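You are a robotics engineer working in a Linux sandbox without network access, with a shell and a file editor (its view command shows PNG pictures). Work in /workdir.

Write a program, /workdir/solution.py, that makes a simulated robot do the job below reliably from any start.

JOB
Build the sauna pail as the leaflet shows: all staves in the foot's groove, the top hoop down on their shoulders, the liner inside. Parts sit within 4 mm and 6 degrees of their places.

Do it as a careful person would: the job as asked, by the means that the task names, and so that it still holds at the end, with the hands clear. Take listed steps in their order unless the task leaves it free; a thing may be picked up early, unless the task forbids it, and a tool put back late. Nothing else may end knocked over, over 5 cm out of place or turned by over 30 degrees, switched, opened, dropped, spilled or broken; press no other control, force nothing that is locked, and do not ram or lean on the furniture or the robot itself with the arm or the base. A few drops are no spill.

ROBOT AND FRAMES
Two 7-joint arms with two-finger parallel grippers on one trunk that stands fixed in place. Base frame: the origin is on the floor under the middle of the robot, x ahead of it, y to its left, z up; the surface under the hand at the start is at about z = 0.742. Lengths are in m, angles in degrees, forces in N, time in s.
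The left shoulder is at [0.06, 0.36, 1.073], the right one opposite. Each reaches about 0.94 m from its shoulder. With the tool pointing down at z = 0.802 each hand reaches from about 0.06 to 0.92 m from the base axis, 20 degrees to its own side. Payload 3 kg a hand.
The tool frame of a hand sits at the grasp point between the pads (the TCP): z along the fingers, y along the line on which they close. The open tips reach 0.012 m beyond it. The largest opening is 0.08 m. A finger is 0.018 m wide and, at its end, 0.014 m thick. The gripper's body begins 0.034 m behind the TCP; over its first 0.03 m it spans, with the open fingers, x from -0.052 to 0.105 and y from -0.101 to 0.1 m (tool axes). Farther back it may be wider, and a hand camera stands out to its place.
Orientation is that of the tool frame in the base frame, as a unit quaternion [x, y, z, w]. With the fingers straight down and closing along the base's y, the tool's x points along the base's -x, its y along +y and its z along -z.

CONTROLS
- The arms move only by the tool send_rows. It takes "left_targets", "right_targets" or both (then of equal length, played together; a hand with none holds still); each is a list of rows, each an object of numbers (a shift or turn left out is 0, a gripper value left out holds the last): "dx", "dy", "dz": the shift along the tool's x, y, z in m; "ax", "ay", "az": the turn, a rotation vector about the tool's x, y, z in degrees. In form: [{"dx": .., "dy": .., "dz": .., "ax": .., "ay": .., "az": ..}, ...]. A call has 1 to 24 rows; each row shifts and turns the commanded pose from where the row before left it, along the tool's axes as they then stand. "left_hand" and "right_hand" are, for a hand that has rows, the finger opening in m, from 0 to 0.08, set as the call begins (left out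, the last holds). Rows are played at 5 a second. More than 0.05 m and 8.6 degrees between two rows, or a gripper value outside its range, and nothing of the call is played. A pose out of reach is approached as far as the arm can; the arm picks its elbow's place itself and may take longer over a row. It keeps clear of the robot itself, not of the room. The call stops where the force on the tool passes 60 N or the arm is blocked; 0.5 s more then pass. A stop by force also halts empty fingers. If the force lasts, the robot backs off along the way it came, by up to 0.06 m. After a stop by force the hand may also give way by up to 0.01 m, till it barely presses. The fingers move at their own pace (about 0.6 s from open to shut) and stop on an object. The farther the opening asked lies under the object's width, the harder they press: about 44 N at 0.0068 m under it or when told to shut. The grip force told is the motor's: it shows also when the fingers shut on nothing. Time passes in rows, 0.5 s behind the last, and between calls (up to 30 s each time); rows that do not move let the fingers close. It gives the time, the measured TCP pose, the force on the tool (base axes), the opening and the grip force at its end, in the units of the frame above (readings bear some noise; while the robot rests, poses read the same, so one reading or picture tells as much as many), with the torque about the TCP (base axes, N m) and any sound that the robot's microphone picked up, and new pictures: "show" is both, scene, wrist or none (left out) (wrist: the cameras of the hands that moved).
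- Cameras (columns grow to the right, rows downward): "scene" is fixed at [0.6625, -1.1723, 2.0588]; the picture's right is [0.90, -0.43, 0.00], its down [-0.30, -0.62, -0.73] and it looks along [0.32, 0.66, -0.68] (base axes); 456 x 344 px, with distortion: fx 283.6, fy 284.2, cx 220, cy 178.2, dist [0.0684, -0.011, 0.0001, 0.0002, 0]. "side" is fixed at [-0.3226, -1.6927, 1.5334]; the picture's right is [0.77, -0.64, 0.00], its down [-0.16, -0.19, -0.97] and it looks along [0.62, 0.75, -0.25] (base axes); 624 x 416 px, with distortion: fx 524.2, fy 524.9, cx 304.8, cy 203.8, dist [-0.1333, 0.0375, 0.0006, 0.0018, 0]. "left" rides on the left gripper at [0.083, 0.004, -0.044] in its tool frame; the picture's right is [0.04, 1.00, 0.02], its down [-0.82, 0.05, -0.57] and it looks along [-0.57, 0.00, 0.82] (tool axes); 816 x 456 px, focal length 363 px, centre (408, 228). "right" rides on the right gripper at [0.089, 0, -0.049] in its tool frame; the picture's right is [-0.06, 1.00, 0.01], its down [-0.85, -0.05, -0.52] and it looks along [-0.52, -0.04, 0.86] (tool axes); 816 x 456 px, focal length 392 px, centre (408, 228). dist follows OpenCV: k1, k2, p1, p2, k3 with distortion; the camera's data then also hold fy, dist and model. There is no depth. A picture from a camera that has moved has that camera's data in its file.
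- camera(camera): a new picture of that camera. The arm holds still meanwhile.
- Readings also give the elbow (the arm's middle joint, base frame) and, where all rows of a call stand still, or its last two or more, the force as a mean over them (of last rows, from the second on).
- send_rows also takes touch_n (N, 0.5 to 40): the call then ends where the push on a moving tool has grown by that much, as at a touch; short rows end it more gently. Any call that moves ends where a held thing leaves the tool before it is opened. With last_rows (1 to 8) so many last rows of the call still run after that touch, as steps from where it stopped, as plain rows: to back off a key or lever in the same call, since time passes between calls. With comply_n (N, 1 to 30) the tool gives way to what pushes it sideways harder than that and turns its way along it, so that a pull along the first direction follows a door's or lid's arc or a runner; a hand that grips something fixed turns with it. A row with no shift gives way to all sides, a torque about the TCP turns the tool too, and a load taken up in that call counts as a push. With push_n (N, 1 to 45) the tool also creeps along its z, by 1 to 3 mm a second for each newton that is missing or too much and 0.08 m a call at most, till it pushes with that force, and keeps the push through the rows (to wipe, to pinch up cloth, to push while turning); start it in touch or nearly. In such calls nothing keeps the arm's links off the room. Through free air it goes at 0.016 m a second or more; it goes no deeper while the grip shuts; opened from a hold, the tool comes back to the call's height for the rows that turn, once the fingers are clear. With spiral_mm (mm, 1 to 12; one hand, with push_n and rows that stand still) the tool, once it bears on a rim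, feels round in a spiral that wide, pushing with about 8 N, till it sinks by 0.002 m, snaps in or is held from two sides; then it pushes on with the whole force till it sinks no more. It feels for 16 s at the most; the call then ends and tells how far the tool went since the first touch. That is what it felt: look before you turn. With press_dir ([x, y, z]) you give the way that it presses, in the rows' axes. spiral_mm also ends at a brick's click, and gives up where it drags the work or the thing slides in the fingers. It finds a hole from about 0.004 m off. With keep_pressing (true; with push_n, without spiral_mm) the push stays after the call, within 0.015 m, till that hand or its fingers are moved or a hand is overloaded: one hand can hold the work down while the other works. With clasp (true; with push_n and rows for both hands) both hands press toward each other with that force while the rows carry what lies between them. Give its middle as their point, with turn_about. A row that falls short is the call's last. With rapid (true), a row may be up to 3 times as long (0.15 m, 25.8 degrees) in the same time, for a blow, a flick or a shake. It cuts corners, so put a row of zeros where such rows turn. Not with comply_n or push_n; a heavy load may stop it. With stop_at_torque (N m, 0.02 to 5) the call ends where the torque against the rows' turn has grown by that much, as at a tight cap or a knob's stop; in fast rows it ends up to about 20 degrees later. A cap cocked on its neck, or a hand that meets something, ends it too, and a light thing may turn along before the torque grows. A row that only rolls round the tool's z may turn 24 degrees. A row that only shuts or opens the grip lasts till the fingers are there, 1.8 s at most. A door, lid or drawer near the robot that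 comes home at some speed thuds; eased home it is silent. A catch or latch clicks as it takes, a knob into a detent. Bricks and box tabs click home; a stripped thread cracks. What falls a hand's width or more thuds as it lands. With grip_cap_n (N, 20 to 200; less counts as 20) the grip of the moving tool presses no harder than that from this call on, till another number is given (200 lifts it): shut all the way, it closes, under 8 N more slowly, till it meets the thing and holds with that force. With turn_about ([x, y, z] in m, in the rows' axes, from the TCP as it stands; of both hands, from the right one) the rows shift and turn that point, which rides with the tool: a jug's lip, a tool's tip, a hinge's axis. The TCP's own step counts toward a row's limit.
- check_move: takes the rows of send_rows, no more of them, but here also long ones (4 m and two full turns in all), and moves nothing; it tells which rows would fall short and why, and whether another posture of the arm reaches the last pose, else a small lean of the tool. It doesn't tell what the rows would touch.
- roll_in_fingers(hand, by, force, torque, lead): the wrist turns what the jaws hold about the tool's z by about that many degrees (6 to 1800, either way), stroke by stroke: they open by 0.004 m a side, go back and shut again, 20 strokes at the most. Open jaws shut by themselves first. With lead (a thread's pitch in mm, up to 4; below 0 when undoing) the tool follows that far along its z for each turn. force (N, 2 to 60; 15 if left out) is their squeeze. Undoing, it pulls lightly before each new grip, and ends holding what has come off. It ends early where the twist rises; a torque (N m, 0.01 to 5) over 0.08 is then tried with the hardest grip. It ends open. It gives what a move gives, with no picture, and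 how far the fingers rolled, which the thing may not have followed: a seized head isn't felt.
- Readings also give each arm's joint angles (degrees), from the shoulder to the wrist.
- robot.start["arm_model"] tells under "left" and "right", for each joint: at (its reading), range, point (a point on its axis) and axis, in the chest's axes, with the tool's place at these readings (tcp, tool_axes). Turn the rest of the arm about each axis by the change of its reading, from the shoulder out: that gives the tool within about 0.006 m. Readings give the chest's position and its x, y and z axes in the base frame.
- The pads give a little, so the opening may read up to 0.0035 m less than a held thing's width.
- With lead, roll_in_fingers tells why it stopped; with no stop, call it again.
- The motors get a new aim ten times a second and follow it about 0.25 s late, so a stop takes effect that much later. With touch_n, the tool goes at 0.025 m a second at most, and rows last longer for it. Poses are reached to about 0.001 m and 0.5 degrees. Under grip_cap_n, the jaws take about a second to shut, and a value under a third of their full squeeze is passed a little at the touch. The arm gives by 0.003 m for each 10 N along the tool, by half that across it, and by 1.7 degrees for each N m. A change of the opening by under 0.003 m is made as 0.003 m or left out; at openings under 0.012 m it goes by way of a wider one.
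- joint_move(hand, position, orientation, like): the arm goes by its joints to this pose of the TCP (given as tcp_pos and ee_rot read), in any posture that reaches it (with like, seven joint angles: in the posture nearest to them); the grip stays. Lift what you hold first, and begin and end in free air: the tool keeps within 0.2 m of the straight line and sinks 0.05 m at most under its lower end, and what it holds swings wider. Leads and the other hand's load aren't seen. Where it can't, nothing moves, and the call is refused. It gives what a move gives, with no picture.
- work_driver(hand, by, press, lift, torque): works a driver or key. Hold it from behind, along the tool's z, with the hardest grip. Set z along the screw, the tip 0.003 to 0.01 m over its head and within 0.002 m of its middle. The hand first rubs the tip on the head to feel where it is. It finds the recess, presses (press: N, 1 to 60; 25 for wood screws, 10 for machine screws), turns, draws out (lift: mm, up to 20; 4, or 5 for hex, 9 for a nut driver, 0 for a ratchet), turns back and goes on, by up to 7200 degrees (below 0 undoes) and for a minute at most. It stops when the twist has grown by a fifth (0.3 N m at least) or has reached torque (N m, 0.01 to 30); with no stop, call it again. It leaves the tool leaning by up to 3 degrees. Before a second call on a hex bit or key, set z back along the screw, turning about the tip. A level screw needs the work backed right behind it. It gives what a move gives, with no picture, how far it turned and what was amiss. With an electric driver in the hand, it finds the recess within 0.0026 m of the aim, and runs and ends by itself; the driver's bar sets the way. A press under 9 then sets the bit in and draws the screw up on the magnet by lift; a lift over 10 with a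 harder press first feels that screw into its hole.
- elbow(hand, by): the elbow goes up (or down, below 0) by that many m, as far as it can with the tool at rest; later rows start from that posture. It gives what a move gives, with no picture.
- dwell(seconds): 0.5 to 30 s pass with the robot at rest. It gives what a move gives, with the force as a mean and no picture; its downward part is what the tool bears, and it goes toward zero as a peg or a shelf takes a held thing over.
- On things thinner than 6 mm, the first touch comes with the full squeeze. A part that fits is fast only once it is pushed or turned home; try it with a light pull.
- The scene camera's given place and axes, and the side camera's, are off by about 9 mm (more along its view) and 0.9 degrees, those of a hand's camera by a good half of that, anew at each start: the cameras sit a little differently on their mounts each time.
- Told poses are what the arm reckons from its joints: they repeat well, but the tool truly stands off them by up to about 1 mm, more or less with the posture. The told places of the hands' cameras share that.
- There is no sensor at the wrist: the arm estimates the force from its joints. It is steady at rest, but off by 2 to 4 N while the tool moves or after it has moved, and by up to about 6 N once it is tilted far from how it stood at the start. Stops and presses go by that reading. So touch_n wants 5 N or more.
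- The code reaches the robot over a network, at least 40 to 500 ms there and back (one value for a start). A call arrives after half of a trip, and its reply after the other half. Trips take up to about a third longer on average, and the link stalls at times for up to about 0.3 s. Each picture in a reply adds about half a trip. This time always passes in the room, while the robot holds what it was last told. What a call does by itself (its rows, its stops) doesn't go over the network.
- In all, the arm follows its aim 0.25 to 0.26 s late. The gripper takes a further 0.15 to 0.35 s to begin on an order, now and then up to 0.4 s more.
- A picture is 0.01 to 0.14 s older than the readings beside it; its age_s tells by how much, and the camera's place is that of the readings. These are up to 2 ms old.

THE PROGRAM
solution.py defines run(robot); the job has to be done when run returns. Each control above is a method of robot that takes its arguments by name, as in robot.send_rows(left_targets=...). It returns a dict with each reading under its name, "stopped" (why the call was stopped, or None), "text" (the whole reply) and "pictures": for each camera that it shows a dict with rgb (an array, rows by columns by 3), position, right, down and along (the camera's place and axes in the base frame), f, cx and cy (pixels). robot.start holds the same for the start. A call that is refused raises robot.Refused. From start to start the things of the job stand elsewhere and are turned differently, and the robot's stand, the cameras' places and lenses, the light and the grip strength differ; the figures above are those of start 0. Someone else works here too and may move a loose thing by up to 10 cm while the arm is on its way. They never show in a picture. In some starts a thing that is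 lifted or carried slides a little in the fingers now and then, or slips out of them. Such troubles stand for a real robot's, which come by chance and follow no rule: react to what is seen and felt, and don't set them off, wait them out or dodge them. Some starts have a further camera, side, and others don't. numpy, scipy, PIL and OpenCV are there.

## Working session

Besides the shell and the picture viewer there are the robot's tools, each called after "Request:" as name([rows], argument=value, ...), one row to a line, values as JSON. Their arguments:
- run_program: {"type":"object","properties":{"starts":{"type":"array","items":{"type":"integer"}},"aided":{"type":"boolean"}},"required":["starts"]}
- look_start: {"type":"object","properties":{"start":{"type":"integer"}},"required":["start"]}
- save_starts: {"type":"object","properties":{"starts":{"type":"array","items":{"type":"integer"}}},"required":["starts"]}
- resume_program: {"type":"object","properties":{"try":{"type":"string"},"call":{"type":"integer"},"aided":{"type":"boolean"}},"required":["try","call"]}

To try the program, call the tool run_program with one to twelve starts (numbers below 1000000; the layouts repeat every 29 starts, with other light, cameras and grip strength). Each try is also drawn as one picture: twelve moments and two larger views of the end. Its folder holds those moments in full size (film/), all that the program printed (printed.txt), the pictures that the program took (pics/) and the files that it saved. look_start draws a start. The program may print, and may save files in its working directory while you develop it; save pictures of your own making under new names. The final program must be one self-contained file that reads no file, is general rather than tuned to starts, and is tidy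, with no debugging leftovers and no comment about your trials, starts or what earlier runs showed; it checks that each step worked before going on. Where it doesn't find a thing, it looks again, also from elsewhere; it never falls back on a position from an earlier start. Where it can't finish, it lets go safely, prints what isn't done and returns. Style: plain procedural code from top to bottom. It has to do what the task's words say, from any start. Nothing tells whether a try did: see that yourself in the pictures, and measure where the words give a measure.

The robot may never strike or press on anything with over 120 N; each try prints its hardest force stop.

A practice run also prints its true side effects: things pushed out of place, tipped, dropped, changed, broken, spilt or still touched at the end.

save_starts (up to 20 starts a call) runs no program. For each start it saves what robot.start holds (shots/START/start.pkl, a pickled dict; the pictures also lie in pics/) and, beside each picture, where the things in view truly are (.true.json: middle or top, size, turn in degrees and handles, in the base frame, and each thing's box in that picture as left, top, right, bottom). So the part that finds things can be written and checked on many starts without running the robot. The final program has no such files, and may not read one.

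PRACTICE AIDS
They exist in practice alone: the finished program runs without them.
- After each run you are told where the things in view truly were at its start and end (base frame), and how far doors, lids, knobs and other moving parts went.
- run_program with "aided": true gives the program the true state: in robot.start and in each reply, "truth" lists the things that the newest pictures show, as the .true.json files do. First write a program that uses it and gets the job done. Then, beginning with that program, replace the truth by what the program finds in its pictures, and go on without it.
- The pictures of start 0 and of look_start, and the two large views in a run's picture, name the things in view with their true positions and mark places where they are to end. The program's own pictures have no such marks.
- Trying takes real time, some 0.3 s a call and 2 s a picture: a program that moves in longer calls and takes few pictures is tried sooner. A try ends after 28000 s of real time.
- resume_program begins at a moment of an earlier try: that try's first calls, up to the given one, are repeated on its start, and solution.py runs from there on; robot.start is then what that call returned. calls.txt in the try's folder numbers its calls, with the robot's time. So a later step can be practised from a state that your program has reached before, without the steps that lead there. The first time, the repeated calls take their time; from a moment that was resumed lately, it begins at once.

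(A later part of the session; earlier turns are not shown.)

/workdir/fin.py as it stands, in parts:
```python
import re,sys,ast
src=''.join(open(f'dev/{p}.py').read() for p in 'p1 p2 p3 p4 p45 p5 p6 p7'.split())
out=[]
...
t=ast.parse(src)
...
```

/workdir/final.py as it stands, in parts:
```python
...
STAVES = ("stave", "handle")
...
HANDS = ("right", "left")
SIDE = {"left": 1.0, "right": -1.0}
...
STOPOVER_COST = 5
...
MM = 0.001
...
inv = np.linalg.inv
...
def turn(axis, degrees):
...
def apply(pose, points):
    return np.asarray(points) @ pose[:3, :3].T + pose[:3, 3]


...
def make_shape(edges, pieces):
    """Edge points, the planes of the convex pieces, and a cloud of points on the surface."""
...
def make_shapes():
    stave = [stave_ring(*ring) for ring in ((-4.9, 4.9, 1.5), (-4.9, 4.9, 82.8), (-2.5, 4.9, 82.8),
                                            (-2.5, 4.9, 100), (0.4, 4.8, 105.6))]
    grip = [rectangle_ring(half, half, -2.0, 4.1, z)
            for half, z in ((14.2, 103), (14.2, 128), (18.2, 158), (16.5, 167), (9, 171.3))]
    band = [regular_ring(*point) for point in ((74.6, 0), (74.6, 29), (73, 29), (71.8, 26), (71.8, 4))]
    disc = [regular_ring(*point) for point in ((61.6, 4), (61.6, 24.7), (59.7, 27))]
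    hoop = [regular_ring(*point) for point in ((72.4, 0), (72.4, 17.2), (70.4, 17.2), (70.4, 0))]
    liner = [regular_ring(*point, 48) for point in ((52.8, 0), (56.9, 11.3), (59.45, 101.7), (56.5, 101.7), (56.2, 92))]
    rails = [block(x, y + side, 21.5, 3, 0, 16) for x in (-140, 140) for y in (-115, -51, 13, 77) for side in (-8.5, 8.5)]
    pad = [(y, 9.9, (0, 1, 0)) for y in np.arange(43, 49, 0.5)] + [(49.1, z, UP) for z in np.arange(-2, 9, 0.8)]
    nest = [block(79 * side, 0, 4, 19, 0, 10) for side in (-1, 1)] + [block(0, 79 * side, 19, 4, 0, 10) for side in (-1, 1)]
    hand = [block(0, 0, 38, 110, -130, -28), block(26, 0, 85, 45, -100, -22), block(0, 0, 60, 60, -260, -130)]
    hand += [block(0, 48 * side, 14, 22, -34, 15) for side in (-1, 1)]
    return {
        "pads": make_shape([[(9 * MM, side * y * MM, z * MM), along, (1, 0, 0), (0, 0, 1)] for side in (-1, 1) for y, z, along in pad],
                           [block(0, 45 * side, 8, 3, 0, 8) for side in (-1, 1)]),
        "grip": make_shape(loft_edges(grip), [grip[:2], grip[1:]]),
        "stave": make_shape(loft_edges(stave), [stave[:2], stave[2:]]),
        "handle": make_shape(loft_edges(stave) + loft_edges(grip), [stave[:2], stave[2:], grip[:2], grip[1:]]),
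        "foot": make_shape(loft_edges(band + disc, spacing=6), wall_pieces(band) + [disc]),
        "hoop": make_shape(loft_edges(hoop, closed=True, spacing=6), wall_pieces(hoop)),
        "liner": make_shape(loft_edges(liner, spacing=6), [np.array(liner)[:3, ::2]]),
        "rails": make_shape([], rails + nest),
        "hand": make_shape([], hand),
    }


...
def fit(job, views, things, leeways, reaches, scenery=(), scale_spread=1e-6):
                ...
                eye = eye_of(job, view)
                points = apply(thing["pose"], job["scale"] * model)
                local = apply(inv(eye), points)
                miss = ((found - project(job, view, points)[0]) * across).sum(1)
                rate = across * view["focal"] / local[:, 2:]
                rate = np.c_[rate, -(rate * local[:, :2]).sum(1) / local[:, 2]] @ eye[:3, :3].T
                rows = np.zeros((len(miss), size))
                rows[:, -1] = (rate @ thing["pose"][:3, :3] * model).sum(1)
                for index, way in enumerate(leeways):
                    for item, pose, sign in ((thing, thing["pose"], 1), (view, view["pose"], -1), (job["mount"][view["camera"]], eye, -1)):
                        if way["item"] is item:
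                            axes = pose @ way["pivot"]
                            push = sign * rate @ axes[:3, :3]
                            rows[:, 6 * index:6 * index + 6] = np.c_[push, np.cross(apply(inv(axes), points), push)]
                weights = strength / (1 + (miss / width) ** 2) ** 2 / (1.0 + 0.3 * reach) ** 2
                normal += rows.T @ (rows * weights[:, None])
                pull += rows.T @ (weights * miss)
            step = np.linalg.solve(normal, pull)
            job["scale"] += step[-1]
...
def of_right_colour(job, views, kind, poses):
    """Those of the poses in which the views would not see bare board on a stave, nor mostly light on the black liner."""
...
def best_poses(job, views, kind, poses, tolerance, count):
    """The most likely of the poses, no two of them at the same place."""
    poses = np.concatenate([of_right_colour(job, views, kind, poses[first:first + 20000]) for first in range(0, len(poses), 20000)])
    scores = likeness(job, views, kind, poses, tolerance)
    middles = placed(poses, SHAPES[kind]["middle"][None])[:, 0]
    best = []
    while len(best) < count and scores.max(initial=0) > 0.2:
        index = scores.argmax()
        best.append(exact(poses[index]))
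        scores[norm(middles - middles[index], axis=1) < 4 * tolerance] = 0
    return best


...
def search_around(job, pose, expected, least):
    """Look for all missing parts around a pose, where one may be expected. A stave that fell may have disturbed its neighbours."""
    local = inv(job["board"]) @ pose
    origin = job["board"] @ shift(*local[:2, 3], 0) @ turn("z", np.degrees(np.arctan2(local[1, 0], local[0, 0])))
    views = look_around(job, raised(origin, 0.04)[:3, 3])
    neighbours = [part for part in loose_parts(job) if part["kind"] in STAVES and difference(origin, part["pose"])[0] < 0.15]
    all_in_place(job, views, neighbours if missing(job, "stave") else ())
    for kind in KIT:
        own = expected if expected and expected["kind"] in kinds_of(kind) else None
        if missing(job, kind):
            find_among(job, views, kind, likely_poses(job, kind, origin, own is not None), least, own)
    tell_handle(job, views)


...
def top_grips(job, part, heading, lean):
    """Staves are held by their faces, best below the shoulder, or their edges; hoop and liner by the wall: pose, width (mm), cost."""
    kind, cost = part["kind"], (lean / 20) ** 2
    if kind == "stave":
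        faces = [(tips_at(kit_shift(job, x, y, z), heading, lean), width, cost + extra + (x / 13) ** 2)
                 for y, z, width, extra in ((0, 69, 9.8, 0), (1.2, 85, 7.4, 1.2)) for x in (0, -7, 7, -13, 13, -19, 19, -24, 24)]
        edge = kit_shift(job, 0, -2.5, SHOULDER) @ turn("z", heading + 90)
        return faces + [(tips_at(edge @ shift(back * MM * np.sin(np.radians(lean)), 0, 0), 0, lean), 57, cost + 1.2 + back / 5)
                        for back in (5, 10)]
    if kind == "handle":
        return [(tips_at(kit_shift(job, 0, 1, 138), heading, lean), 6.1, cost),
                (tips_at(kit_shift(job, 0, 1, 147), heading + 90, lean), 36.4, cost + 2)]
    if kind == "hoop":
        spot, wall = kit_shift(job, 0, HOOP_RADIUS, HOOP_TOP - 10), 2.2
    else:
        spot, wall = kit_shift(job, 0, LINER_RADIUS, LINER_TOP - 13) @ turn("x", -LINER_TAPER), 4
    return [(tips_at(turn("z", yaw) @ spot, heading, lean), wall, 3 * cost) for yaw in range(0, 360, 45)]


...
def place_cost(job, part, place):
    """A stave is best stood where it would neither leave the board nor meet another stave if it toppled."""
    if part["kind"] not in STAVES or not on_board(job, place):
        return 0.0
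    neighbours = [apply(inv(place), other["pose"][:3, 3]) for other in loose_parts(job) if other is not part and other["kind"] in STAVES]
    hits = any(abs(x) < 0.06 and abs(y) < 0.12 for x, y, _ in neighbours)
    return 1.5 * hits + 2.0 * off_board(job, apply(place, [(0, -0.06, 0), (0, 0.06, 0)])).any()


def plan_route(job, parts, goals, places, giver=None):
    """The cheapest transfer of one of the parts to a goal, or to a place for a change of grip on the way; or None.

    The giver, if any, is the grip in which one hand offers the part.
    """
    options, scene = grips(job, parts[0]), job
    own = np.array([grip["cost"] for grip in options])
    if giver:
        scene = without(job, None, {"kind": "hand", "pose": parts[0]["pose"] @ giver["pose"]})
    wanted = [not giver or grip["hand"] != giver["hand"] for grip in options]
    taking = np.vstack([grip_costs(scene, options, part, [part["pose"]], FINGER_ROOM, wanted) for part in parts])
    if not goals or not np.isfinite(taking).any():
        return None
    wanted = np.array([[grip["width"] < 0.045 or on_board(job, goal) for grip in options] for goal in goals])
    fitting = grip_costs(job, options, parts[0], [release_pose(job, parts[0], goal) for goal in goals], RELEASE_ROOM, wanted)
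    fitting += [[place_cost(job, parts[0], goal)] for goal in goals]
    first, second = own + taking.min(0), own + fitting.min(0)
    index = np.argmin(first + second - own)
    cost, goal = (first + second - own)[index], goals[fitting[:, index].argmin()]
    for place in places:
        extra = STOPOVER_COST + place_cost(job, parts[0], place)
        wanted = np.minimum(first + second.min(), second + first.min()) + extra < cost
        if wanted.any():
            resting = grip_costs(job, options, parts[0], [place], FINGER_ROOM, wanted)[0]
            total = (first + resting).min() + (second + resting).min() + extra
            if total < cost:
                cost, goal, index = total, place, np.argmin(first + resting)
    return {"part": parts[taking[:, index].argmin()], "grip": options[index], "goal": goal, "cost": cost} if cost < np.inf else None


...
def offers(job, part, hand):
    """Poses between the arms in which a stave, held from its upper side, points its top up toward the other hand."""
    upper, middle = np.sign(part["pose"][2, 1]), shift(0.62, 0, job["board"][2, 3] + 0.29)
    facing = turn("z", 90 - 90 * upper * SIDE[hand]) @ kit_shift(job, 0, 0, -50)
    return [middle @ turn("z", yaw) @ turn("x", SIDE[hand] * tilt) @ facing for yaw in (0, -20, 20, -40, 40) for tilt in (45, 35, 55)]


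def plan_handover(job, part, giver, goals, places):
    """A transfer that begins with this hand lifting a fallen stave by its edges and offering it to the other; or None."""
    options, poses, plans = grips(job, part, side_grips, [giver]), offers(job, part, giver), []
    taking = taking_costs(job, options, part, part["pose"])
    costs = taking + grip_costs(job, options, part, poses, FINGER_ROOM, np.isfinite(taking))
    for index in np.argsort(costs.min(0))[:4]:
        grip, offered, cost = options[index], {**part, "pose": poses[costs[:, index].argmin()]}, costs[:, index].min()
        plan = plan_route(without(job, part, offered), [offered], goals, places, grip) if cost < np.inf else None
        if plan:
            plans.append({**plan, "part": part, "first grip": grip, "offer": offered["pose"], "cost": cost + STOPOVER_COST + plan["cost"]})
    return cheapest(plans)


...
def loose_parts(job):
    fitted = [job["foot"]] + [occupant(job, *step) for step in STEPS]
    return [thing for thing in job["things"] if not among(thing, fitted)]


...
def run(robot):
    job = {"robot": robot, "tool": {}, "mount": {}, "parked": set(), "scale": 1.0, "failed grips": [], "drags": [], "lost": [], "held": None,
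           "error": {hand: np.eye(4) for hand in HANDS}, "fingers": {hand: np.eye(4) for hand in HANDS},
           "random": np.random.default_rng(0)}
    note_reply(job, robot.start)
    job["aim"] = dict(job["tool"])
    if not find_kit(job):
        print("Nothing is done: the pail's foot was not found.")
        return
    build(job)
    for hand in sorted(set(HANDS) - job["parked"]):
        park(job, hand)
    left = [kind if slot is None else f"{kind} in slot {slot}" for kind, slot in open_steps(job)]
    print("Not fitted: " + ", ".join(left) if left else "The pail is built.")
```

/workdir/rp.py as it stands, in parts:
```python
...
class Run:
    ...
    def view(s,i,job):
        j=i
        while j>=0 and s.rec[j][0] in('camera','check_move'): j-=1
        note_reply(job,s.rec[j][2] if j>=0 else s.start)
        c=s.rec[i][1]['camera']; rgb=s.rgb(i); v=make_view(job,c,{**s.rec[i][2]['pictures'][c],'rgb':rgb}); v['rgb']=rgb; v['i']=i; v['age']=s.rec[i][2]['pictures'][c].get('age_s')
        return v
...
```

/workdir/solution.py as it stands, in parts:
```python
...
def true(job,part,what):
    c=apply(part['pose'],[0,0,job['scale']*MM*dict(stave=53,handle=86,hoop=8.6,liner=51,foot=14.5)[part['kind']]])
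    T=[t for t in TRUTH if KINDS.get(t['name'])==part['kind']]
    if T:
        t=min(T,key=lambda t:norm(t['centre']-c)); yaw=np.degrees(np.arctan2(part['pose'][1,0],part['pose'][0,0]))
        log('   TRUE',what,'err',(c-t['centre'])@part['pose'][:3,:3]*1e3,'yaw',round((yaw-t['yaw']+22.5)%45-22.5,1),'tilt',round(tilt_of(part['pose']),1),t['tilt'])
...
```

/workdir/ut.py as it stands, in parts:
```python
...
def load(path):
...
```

```bash
cd /workdir && cp -r dev dev_bak5 && cat > e4.py <<'EOF'
import glob
pairs = [
('''        "pads": make_shape([[(9 * MM, side * y * MM, z * MM), along, (1, 0, 0), (0, 0, 1)] for side in (-1, 1) for y, z, along in pad],
''','''        "pads": make_shape([[(9 * MM, side * y * MM, z * MM), along, (1, 0, 0), (0, 0, 1)]
                            for side in (-1, 1) for y, z, along in pad],
'''),
('''                for index, way in enumerate(leeways):
                    for item, pose, sign in ((thing, thing["pose"], 1), (view, view["pose"], -1), (job["mount"][view["camera"]], eye, -1)):
''','''                movers = ((thing, thing["pose"], 1), (view, view["pose"], -1), (job["mount"][view["camera"]], eye, -1))
                for index, way in enumerate(leeways):
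                    for item, pose, sign in movers:
'''),
('''    poses = np.concatenate([of_right_colour(job, views, kind, poses[first:first + 20000]) for first in range(0, len(poses), 20000)])
''','''    poses = np.concatenate([of_right_colour(job, views, kind, poses[first:first + 20000])
                            for first in range(0, len(poses), 20000)])
'''),
('''"""Look for all missing parts around a pose, where one may be expected. A stave that fell may have disturbed its neighbours."""''',
'''"""Look for all missing parts around a pose, where one may be expected.

    A stave that fell may have disturbed its neighbours, so these are checked too.
    """'''),
('''"""Staves are held by their faces, best below the shoulder, or their edges; hoop and liner by the wall: pose, width (mm), cost."""''',
'''"""Grips from above, each as pose, width (mm) and cost.

    Staves are held by their faces, best below the shoulder, or by their edges; hoop and liner by the wall.
    """'''),
('''    neighbours = [apply(inv(place), other["pose"][:3, 3]) for other in loose_parts(job) if other is not part and other["kind"] in STAVES]
''','''    neighbours = [apply(inv(place), other["pose"][:3, 3]) for other in loose_parts(job)
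                  if other is not part and other["kind"] in STAVES]
'''),
('''    return {"part": parts[taking[:, index].argmin()], "grip": options[index], "goal": goal, "cost": cost} if cost < np.inf else None
''','''    if cost == np.inf:
        return None
    return {"part": parts[taking[:, index].argmin()], "grip": options[index], "goal": goal, "cost": cost}
'''),
('''    return [middle @ turn("z", yaw) @ turn("x", SIDE[hand] * tilt) @ facing for yaw in (0, -20, 20, -40, 40) for tilt in (45, 35, 55)]
''','''    return [middle @ turn("z", yaw) @ turn("x", SIDE[hand] * tilt) @ facing
            for yaw in (0, -20, 20, -40, 40) for tilt in (45, 35, 55)]
'''),
('''            plans.append({**plan, "part": part, "first grip": grip, "offer": offered["pose"], "cost": cost + STOPOVER_COST + plan["cost"]})
''','''            plans.append({**plan, "part": part, "first grip": grip, "offer": offered["pose"],
                          "cost": cost + STOPOVER_COST + plan["cost"]})
'''),
('''    job = {"robot": robot, "tool": {}, "mount": {}, "parked": set(), "scale": 1.0, "failed grips": [], "drags": [], "lost": [], "held": None,
           "error": {hand: np.eye(4) for hand in HANDS}, "fingers": {hand: np.eye(4) for hand in HANDS},
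           "random": np.random.default_rng(0)}
''','''    job = {"robot": robot, "tool": {}, "mount": {}, "parked": set(), "scale": 1.0,
           "error": {hand: np.eye(4) for hand in HANDS}, "fingers": {hand: np.eye(4) for hand in HANDS},
           "held": None, "lost": [], "failed grips": [], "drags": [], "random": np.random.default_rng(0)}
'''),
]
fs=[f'dev/{p}.py' for p in 'p1 p2 p3 p4 p45 p5 p6 p7'.split()]
for a,b in pairs:
    hit=[f for f in fs if a in open(f).read()]
    assert len(hit)==1,(a,hit)
    s=open(hit[0]).read().replace(a,b); open(hit[0],'w').write(s)
EOF
python3 e4.py && python3 fin.py && diff final.py solution.py | grep -c '^[<>]'; grep -n "log(\|true(\|mark(\|JOB\|open(" solution.py; python3 -c "import solution; print('ok')"
python3 - <<'EOF'
import glob,json,numpy as np
from PIL import Image
f=glob.glob('/workdir/shots/0/pics/*.true.json'); print(f)
print([ (t.get('name')) for t in (lambda j: j if isinstance(j,list) else j.get('things',j))(json.load(open(f[0])))][:30])
EOF
```

```text
undefined set()
1770 lines; longest 129 ; over 130: 0
36
ok
['/workdir/shots/0/pics/000_side.true.json', '/workdir/shots/0/pics/000_scene.true.json', '/workdir/shots/0/pics/000_right.true.json', '/workdir/shots/0/pics/000_left.true.json']
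['long handle stave', 'pail stave', 'pail stave', 'pail stave', 'pail stave', 'pail stave', 'pail stave', 'pail stave', 'copper top hoop', 'black pail liner', 'pail foot', 'pail work board']
```

```bash
cd /workdir && python3 fin.py && grep -n "log(\|true(\|mark(\|JOB\|open(" solution.py; python3 -c "import solution; print('ok')"; ls runs | grep 017; cat > lf.py <<'EOF'
# montage of the leaflet, rectified from the hand pictures, one tile a run
import sys,glob,json,numpy as np,cv2,re,os
tiles=[]
for run in sys.argv[1:]:
    st=int(run.split('start')[1])%29
    T=None
    for f in glob.glob(f'shots/{st}/pics/*.true.json'):
        j=json.load(open(f)); j=j if isinstance(j,list) else j.get('things',j)
        for t in j:
            if t['name']=='pail work board': T=t
    if not tiles: print(T)
    tiles.append((run,T))
EOF
python3 lf.py 017_start7; cat runs/017_start7/pics/009_right.json
```

```text
undefined set()
1770 lines; longest 129 ; over 130: 0
ok
017_start0
017_start11
017_start13
017_start14
017_start15
017_start16
017_start3
017_start4
017_start5
017_start6
017_start7
017_start8
{'name': 'pail work board', 'centre': [0.724, 0.063, 0.758], 'size': [0.702, 0.258, 0.028], 'yaw': -77.0, 'tilt': 0, 'foot_top_z': [0.744, 0.772], 'box': [0, 100, 457, 447]}
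{"position": [0.5603, 0.0779, 1.0316], "right": [0.345, 0.9385, -0.0162], "down": [0.701, -0.2462, 0.6693], "along": [0.6241, -0.2423, -0.7429], "f": 399.3, "cx": 408.0, "cy": 228.0, "age_s": 0.032}
```

```bash
cd /workdir && cat > lf.py <<'EOF'
# montage of the leaflet, rectified from the hand pictures, one tile a run
import sys,glob,json,numpy as np,cv2
tiles=[]
for run in sys.argv[1:]:
    st=int(run.split('start')[1])%29
    T=None
    for f in glob.glob(f'shots/{st}/pics/*.true.json'):
        j=json.load(open(f)); j=j if isinstance(j,list) else j.get('things',j)
        for t in j:
            if t['name']=='pail work board': T=t
    a=np.radians(T['yaw']); ex=np.array([np.cos(a),np.sin(a),0]); ey=np.array([-np.sin(a),np.cos(a),0])
    if ey[0]<0: ex,ey=-ex,-ey
    o=np.array(T['centre'])+ey*0.165; o[2]=0.75
    up=ey*0.48+np.array([0,0,0.88])
    u,v=np.meshgrid(np.linspace(-0.25,0.25,500),np.linspace(0.27,-0.03,300))
    P=o+u[...,None]*ex+v[...,None]*up
    best=(0,None)
    for f in sorted(glob.glob(f'runs/{run}/pics/*_[lr]*.json')):
        c=json.load(open(f)); R=np.array([c['right'],c['down'],c['along']])
        L=(P-np.array(c['position']))@R.T
        px=L[...,:2]/np.maximum(L[...,2:],.01)*c['f']+[c['cx'],c['cy']]
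        ins=((px>=0)&(px<[816,456])).all(-1)[30:270,80:420].mean()
        if ins>best[0]+0.01: best=(ins,f,px)
    im=cv2.remap(cv2.imread(best[1][:-4]+'png'),best[2].astype(np.float32),None,cv2.INTER_CUBIC)
    cv2.putText(im,run,(5,15),0,0.5,(0,0,255),1); tiles.append(im)
while len(tiles)%3: tiles.append(0*tiles[0])
cv2.imwrite('m.png',np.vstack([np.hstack(tiles[i:i+3]) for i in range(0,len(tiles),3)]))
EOF
python3 lf.py 017_start0 017_start3 017_start5 017_start8 017_start11 017_start14 022_start30 022_start31 022_start38 022_start39 022_start41 023_start47
```

```text
Traceback (most recent call last):
  File "/workdir/lf.py", line 11, in <module>
    a=np.radians(T['yaw']); ex=np.array([np.cos(a),np.sin(a),0]); ey=np.array([-np.sin(a),np.cos(a),0])
                 ~^^^^^^^
TypeError: 'NoneType' object is not subscriptable
```

View /workdir/m.png

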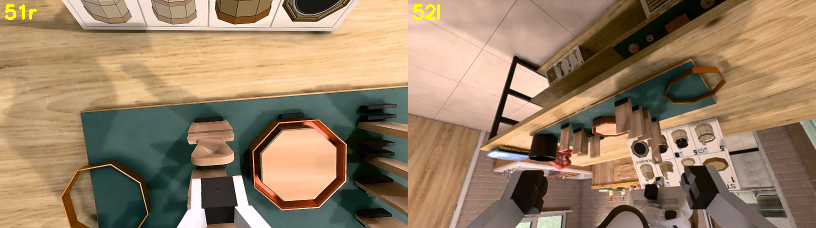

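```bash
cd /workdir && sed -i "s/^    a=np.radians(T\['yaw'\])/    if T is None: print('no truth',run); continue\n    a=np.radians(T['yaw'])/" lf.py && python3 lf.py 017_start0 017_start3 017_start5 017_start8 017_start11 017_start14 022_start30 022_start31 022_start38 022_start39 022_start41 023_start47 && echo done
```

```text
no truth 017_start3
no truth 017_start8
no truth 022_start31
no truth 022_start39
done
```

View /workdir/m.png

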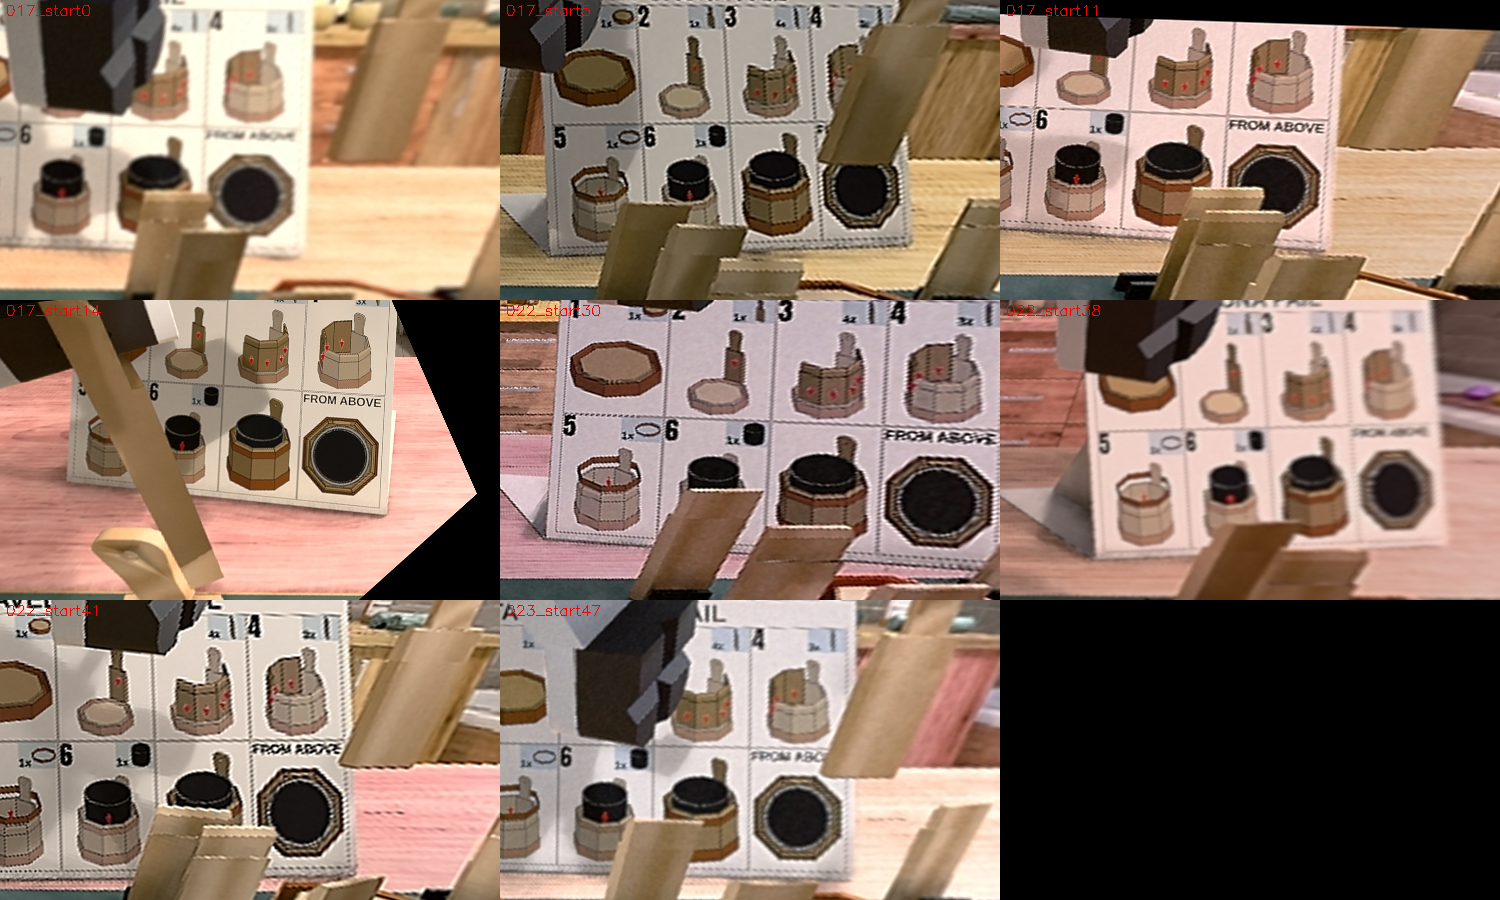

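```bash
cd /workdir; sed -n 60,85p runs/023_start29/calls.txt | cut -c1-220; head -3 solution.py; tail -5 solution.py
```

```text
60 118.4 s send_rows
61 120.2 s send_rows
62 121.7 s send_rows
63 123.4 s send_rows
64 124.6 s dwell
65 124.7 s camera
66 125.0 s camera
67 128.7 s send_rows
68 129.8 s dwell
69 130.0 s camera
70 130.3 s camera
71 133.3 s send_rows
72 135.8 s send_rows
73 138.6 s send_rows
74 139.9 s send_rows
75 141.6 s send_rows
76 142.6 s send_rows
77 143.8 s dwell
78 143.9 s camera
79 144.2 s camera
80 157.0 s send_rows
81 158.1 s dwell
82 158.3 s camera
83 160.3 s send_rows
84 161.5 s dwell
85 161.7 s camera
"""Build the staved sauna pail: handle stave, seven staves, top hoop, liner."""
from itertools import product

    build(job)
    for hand in sorted(set(HANDS) - job["parked"]):
        park(job, hand)
    left = [kind if slot is None else f"{kind} in slot {slot}" for kind, slot in open_steps(job)]
    print("Not fitted: " + ", ".join(left) if left else "The pail is built.")
```

Request:
run_program(starts=[34,36,42,44,58,59,60,75])

```text
start 34: the program ran to its end; ended at 751 s after 434 calls; force stops 0; side effects: none; picture: runs/025_start34/film.png
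truly, at the start (base frame, m): long handle stave middle [0.63, 0.046, 0.84], turned -90.0 degrees; pail stave middle [0.799, -0.257, 0.808], turned -99.0 degrees; pail stave middle [0.83, 0.034, 0.808], turned 78.0 degrees; pail stave middle [0.676, -0.237, 0.808], turned 81.0 degrees; pail stave middle [0.614, -0.226, 0.808], turned 81.0 degrees; pail stave middle [0.72, 0.034, 0.808], turned -99.0 degrees; pail stave middle [0.714, -0.245, 0.808], turned 88.0 degrees; pail stave middle [0.782, 0.024, 0.808], turned 80.0 degrees; copper top hoop middle [0.803, 0.236, 0.765], turned -50.0 degrees; black pail liner middle [0.64, -0.351, 0.806], turned -156.0 degrees; pail foot middle [0.747, -0.109, 0.77], turned -99.0 degrees; pail work board middle [0.729, -0.106, 0.759], turned -99.0 degrees
truly, at the end (base frame, m): long handle stave middle [0.81, -0.119, 0.844], turned 81.0 degrees; pail stave middle [0.694, -0.147, 0.812], turned -54.0 degrees; pail stave middle [0.709, -0.056, 0.812], turned -145.0 degrees; pail stave middle [0.757, -0.045, 0.812], turned 171.0 degrees; pail stave middle [0.784, -0.162, 0.812], turned 36.0 degrees; pail stave middle [0.735, -0.173, 0.812], turned -9.0 degrees; pail stave middle [0.683, -0.098, 0.812], turned -100.0 degrees; pail stave middle [0.799, -0.071, 0.812], turned 126.0 degrees; copper top hoop middle [0.745, -0.108, 0.851], turned -9.0 degrees; black pail liner middle [0.747, -0.109, 0.833], turned -66.0 degrees; folded blue t-shirt middle [0.555, -0.792, 0.776], turned -98.0 degrees; folded yellow t-shirt middle [0.566, -0.79, 0.755], turned -101.0 degrees; red t-shirt middle [0.791, -0.644, 0.777], its own corners (two of the hem, then the upper outer ends) [[0.712, -0.636, 0.746], [0.784, -0.639, 0.746],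 [0.823, -0.749, 0.746], [0.749, -0.559, 0.746]], the middle of its top edge [0.869, -0.68, 0.75], 21% lying open
The pail is built.

start 36: the program ran to its end; ended at 1093 s after 433 calls; force stops 0; side effects: none; picture: runs/025_start36/film.png
truly, at the start (base frame, m): long handle stave middle [0.584, 0.184, 0.838], turned -78.0 degrees; pail stave middle [0.664, 0.186, 0.806], turned 103.0 degrees; pail stave middle [0.784, -0.061, 0.806], turned -77.0 degrees; pail stave middle [0.725, -0.075, 0.806], turned 103.0 degrees; pail stave middle [0.671, -0.111, 0.806], turned 103.0 degrees; pail stave middle [0.818, -0.059, 0.806], turned 95.0 degrees; pail stave middle [0.783, 0.214, 0.806], turned 103.0 degrees; pail stave middle [0.724, 0.2, 0.806], turned -77.0 degrees; copper top hoop middle [0.629, 0.396, 0.764], turned -156.0 degrees; black pail liner middle [0.807, -0.264, 0.805], turned -95.0 degrees
truly, at the end (base frame, m): long handle stave middle [0.804, 0.082, 0.841], turned 103.0 degrees; pail stave middle [0.776, 0.121, 0.81], turned 148.0 degrees; pail stave middle [0.711, -0.007, 0.781], turned 58.0 degrees; pail stave middle [0.757, 0.005, 0.81], turned 13.0 degrees; pail stave middle [0.796, 0.033, 0.81], turned 58.0 degrees; pail stave middle [0.728, 0.129, 0.81], turned -167.0 degrees; pail stave middle [0.68, 0.053, 0.81], turned -77.0 degrees; pail stave middle [0.709, 0.013, 0.81], turned -32.0 degrees; copper top hoop middle [0.629, 0.396, 0.764], turned -156.0 degrees; black pail liner middle [0.807, -0.264, 0.805], turned -95.0 degrees
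Not fitted: stave in slot 5, hoop, liner

start 42: the program ran to its end; ended at 618 s after 355 calls; force stops 0; side effects: none; picture: runs/025_start42/film.png
truly, at the start (base frame, m): long handle stave middle [0.716, -0.004, 0.84], turned 87.0 degrees; pail stave middle [0.84, -0.01, 0.808], turned 87.0 degrees; pail stave middle [0.765, -0.278, 0.808], turned -93.0 degrees; pail stave middle [0.68, -0.264, 0.808], turned 78.0 degrees; pail stave middle [0.618, -0.27, 0.808], turned 106.0 degrees; pail stave middle [0.655, -0.001, 0.808], turned 87.0 degrees; pail stave middle [0.827, -0.281, 0.808], turned 87.0 degrees; pail stave middle [0.778, -0.007, 0.808], turned -93.0 degrees; copper top hoop middle [0.855, 0.19, 0.762], turned -68.0 degrees; black pail liner middle [0.738, -0.443, 0.806], turned -73.0 degrees; pail foot middle [0.759, -0.142, 0.771], turned -93.0 degrees; pail work board middle [0.741, -0.141, 0.76], turned -93.0 degrees; folded blue t-shirt middle [0.647, -0.842, 0.777], turned -91.0 degrees
truly, at the end (base frame, m): long handle stave middle [0.824, -0.145, 0.844], turned 87.0 degrees; pail stave middle [0.716, -0.094, 0.812], turned -138.0 degrees; pail stave middle [0.695, -0.138, 0.812], turned -93.0 degrees; pail stave middle [0.757, -0.206, 0.812], turned -3.0 degrees; pail stave middle [0.712, -0.185, 0.812], turned -48.0 degrees; pail stave middle [0.803, -0.189, 0.812], turned 42.0 degrees; pail stave middle [0.763, -0.077, 0.812], turned 177.0 degrees; pail stave middle [0.807, -0.098, 0.812], turned 132.0 degrees; copper top hoop middle [0.926, 0.219, 0.76], turned -72.0 degrees; black pail liner middle [0.738, -0.443, 0.806], turned -73.0 degrees; folded blue t-shirt middle [0.647, -0.842, 0.777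], turned -91.0 degrees
Not fitted: hoop, liner

start 44: the program ran to its end; ended at 923 s after 571 calls; force stops 0; side effects: none; picture: runs/025_start44/film.png
truly, at the start (base frame, m): long handle stave middle [0.714, -0.421, 0.849], turned -103.0 degrees; pail stave middle [0.843, -0.156, 0.816], turned 77.0 degrees; pail stave middle [0.652, -0.111, 0.816], turned 77.0 degrees; pail stave middle [0.651, -0.406, 0.816], turned 77.0 degrees; pail stave middle [0.609, -0.383, 0.816], turned -107.0 degrees; pail stave middle [0.778, -0.435, 0.816], turned 77.0 degrees; pail stave middle [0.716, -0.126, 0.816], turned 77.0 degrees; pail stave middle [0.78, -0.141, 0.816], turned -103.0 degrees; copper top hoop middle [0.866, 0.011, 0.77], turned 136.0 degrees; black pail liner middle [0.585, -0.615, 0.814], turned -112.0 degrees; pail foot middle [0.735, -0.278, 0.776], turned -103.0 degrees
truly, at the end (base frame, m): long handle stave middle [0.8, -0.292, 0.853], turned 77.0 degrees; pail stave middle [0.7, -0.219, 0.82], turned -148.0 degrees; pail stave middle [0.772, -0.335, 0.82], turned 32.0 degrees; pail stave middle [0.752, -0.21, 0.82], turned 167.0 degrees; pail stave middle [0.794, -0.24, 0.82], turned 122.0 degrees; pail stave middle [0.679, -0.313, 0.82], turned -58.0 degrees; pail stave middle [0.721, -0.343, 0.82], turned -12.0 degrees; pail stave middle [0.669, -0.262, 0.82], turned -103.0 degrees; copper top hoop middle [0.737, -0.277, 0.861], turned 122.0 degrees; black pail liner middle [0.736, -0.276, 0.842], turned 69.0 degrees; folded blue t-shirt middle [0.497, -0.946, 0.781], turned -102.0 degrees; folded yellow t-shirt middle [0.507, -0.944, 0.759], turned -105.0 degrees; red t-shirt middle [0.741, -0.814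, 0.781], its own corners (two of the hem, then the upper outer ends) [[0.663, -0.801, 0.751], [0.735, -0.808, 0.751], [0.767, -0.921, 0.75], [0.705, -0.727, 0.75]], the middle of its top edge [0.818, -0.855, 0.754], 21% lying open
The pail is built.

start 58: the program ran to its end; ended at 724 s after 432 calls; force stops 0; side effects: none; picture: runs/025_start58/film.png
truly, at the start (base frame, m): long handle stave middle [0.903, -0.147, 0.839], turned 79.0 degrees; pail stave middle [0.826, -0.418, 0.806], turned -104.0 degrees; pail stave middle [0.761, -0.417, 0.806], turned -113.0 degrees; pail stave middle [0.725, -0.397, 0.806], turned 79.0 degrees; pail stave middle [0.662, -0.385, 0.806], turned 79.0 degrees; pail stave middle [0.716, -0.111, 0.806], turned 79.0 degrees; pail stave middle [0.778, -0.123, 0.806], turned 79.0 degrees; pail stave middle [0.821, -0.123, 0.806], turned 82.0 degrees; copper top hoop middle [0.813, 0.069, 0.762], turned 86.0 degrees; black pail liner middle [0.651, -0.575, 0.804], turned -40.0 degrees; pail foot middle [0.801, -0.27, 0.768], turned -101.0 degrees; pail work board middle [0.783, -0.266, 0.756], turned -101.0 degrees
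truly, at the end (base frame, m): long handle stave middle [0.865, -0.281, 0.843], turned 79.0 degrees; pail stave middle [0.747, -0.306, 0.81], turned -56.0 degrees; pail stave middle [0.857, -0.232, 0.81], turned 124.0 degrees; pail stave middle [0.737, -0.256, 0.81], turned -102.0 degrees; pail stave middle [0.789, -0.334, 0.81], turned -12.0 degrees; pail stave middle [0.839, -0.324, 0.81], turned 33.0 degrees; pail stave middle [0.815, -0.205, 0.81], turned 169.0 degrees; pail stave middle [0.766, -0.214, 0.81], turned -146.0 degrees; copper top hoop middle [0.802, -0.268, 0.85], turned 78.0 degrees; black pail liner middle [0.8, -0.268, 0.831], turned -130.0 degrees; folded blue t-shirt middle [0.589, -0.946, 0.773], turned -100.0 degrees; folded yellow t-shirt middle [0.6, -0.944, 0.752], turned -102.0 degrees
The pail is built.

start 59: the program ran to its end; ended at 878 s after 445 calls; force stops 0; side effects: none; picture: runs/025_start59/film.png
truly, at the start (base frame, m): long handle stave middle [0.803, -0.123, 0.843], turned -81.0 degrees; pail stave middle [0.867, -0.113, 0.809], turned -81.0 degrees; pail stave middle [0.608, 0.152, 0.809], turned -79.0 degrees; pail stave middle [0.738, -0.134, 0.809], turned 99.0 degrees; pail stave middle [0.674, -0.144, 0.809], turned 99.0 degrees; pail stave middle [0.822, 0.17, 0.809], turned 99.0 degrees; pail stave middle [0.693, 0.15, 0.809], turned 99.0 degrees; pail stave middle [0.757, 0.16, 0.809], turned -81.0 degrees; copper top hoop middle [0.644, 0.32, 0.764], turned 29.0 degrees; black pail liner middle [0.824, -0.309, 0.808], turned -98.0 degrees
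truly, at the end (base frame, m): long handle stave middle [0.833, 0.027, 0.847], turned 99.0 degrees; pail stave middle [0.712, 0.056, 0.813], turned -125.0 degrees; pail stave middle [0.727, -0.039, 0.813], turned -36.0 degrees; pail stave middle [0.778, -0.051, 0.814], turned 9.0 degrees; pail stave middle [0.822, -0.024, 0.814], turned 54.0 degrees; pail stave middle [0.756, 0.084, 0.814], turned -171.0 degrees; pail stave middle [0.807, 0.072, 0.814], turned 144.0 degrees; pail stave middle [0.7, 0.005, 0.813], turned -81.0 degrees; copper top hoop middle [0.766, 0.016, 0.854], turned 100.0 degrees; black pail liner middle [0.766, 0.016, 0.835], turned -3.0 degrees
The pail is built.

start 60: the program ran to its end; ended at 928 s after 494 calls; force stops 0; side effects: none; picture: runs/025_start60/film.png
truly, at the start (base frame, m): long handle stave middle [0.754, 0.074, 0.832], turned 75.0 degrees; pail stave middle [0.809, -0.237, 0.798], turned -105.0 degrees; pail stave middle [0.718, -0.216, 0.798], turned -106.0 degrees; pail stave middle [0.685, -0.192, 0.798], turned 75.0 degrees; pail stave middle [0.881, 0.042, 0.798], turned 75.0 degrees; pail stave middle [0.674, 0.101, 0.798], turned 69.0 degrees; pail stave middle [0.6, -0.176, 0.798], turned -96.0 degrees; pail stave middle [0.797, 0.058, 0.798], turned -97.0 degrees; copper top hoop middle [0.847, 0.287, 0.752], turned -123.0 degrees; black pail liner middle [0.589, -0.33, 0.796], turned -88.0 degrees; folded blue t-shirt middle [0.515, -0.74, 0.763], turned -103.0 degrees; folded yellow t-shirt middle [0.526, -0.739, 0.741], turned -106.0 degrees; red t-shirt middle [0.763, -0.614, 0.763], its own corners (two of the hem, then the upper outer ends) [[0.685, -0.599, 0.733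], [0.757, -0.609, 0.733], [0.786, -0.722, 0.732], [0.729, -0.526, 0.732]], the middle of its top edge [0.838, -0.657, 0.736], 21% lying open
truly, at the end (base frame, m): long handle stave middle [0.835, -0.096, 0.836], turned 75.0 degrees; pail stave middle [0.711, -0.113, 0.802], turned -60.0 degrees; pail stave middle [0.787, -0.012, 0.802], turned 165.0 degrees; pail stave middle [0.829, -0.043, 0.802], turned 120.0 degrees; pail stave middle [0.736, -0.02, 0.802], turned -150.0 degrees; pail stave middle [0.804, -0.138, 0.802], turned 30.0 degrees; pail stave middle [0.752, -0.144, 0.802], turned -15.0 degrees; pail stave middle [0.704, -0.061, 0.802], turned -105.0 degrees; copper top hoop middle [0.769, -0.078, 0.844], turned -105.0 degrees; black pail liner middle [0.77, -0.08, 0.824], turned -3.0 degrees; folded blue t-shirt middle [0.515, -0.74, 0.763], turned -103.0 degrees; folded yellow t-shirt middle [0.526, -0.739, 0.741], turned -106.0 degrees; red t-shirt middle [0.763, -0.614, 0.763], its own corners (two of the hem, then the upper outer ends) [[0.685, -0.599, 0.733], [0.757, -0.609, 0.733], [0.786, -0.722, 0.732], [0.729, -0.526, 0.732]], the middle of its top edge [0.838, -0.657, 0.736], 21% lying open
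The pail is built.

start 75: the program ran to its end; ended at 1011 s after 469 calls; force stops 0; side effects: none; picture: runs/025_start75/film.png
truly, at the start (base frame, m): long handle stave middle [0.697, -0.254, 0.832], turned -81.0 degrees; pail stave middle [0.845, 0.058, 0.798], turned -81.0 degrees; pail stave middle [0.826, -0.234, 0.798], turned 99.0 degrees; pail stave middle [0.737, -0.24, 0.798], turned 86.0 degrees; pail stave middle [0.652, 0.028, 0.798], turned 99.0 degrees; pail stave middle [0.89, -0.224, 0.798], turned 99.0 degrees; pail stave middle [0.716, 0.038, 0.798], turned 99.0 degrees; pail stave middle [0.779, 0.057, 0.798], turned -81.0 degrees; copper top hoop middle [0.758, 0.271, 0.753], turned -158.0 degrees; black pail liner middle [0.88, -0.364, 0.796], turned -20.0 degrees; pail foot middle [0.79, -0.095, 0.759], turned -81.0 degrees; pail work board middle [0.771, -0.098, 0.747], turned -81.0 degrees
truly, at the end (base frame, m): long handle stave middle [0.858, -0.085, 0.836], turned 99.0 degrees; pail stave middle [0.737, -0.056, 0.802], turned -126.0 degrees; pail stave middle [0.725, -0.107, 0.802], turned -81.0 degrees; pail stave middle [0.846, -0.135, 0.802], turned 55.0 degrees; pail stave middle [0.752, -0.151, 0.802], turned -36.0 degrees; pail stave middle [0.781, -0.029, 0.802], turned -171.0 degrees; pail stave middle [0.802, -0.162, 0.802], turned 9.0 degrees; pail stave middle [0.831, -0.041, 0.802], turned 144.0 degrees; copper top hoop middle [0.792, -0.096, 0.843], turned -124.0 degrees; black pail liner middle [0.791, -0.095, 0.824], turned -19.0 degrees
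The pail is built.
```

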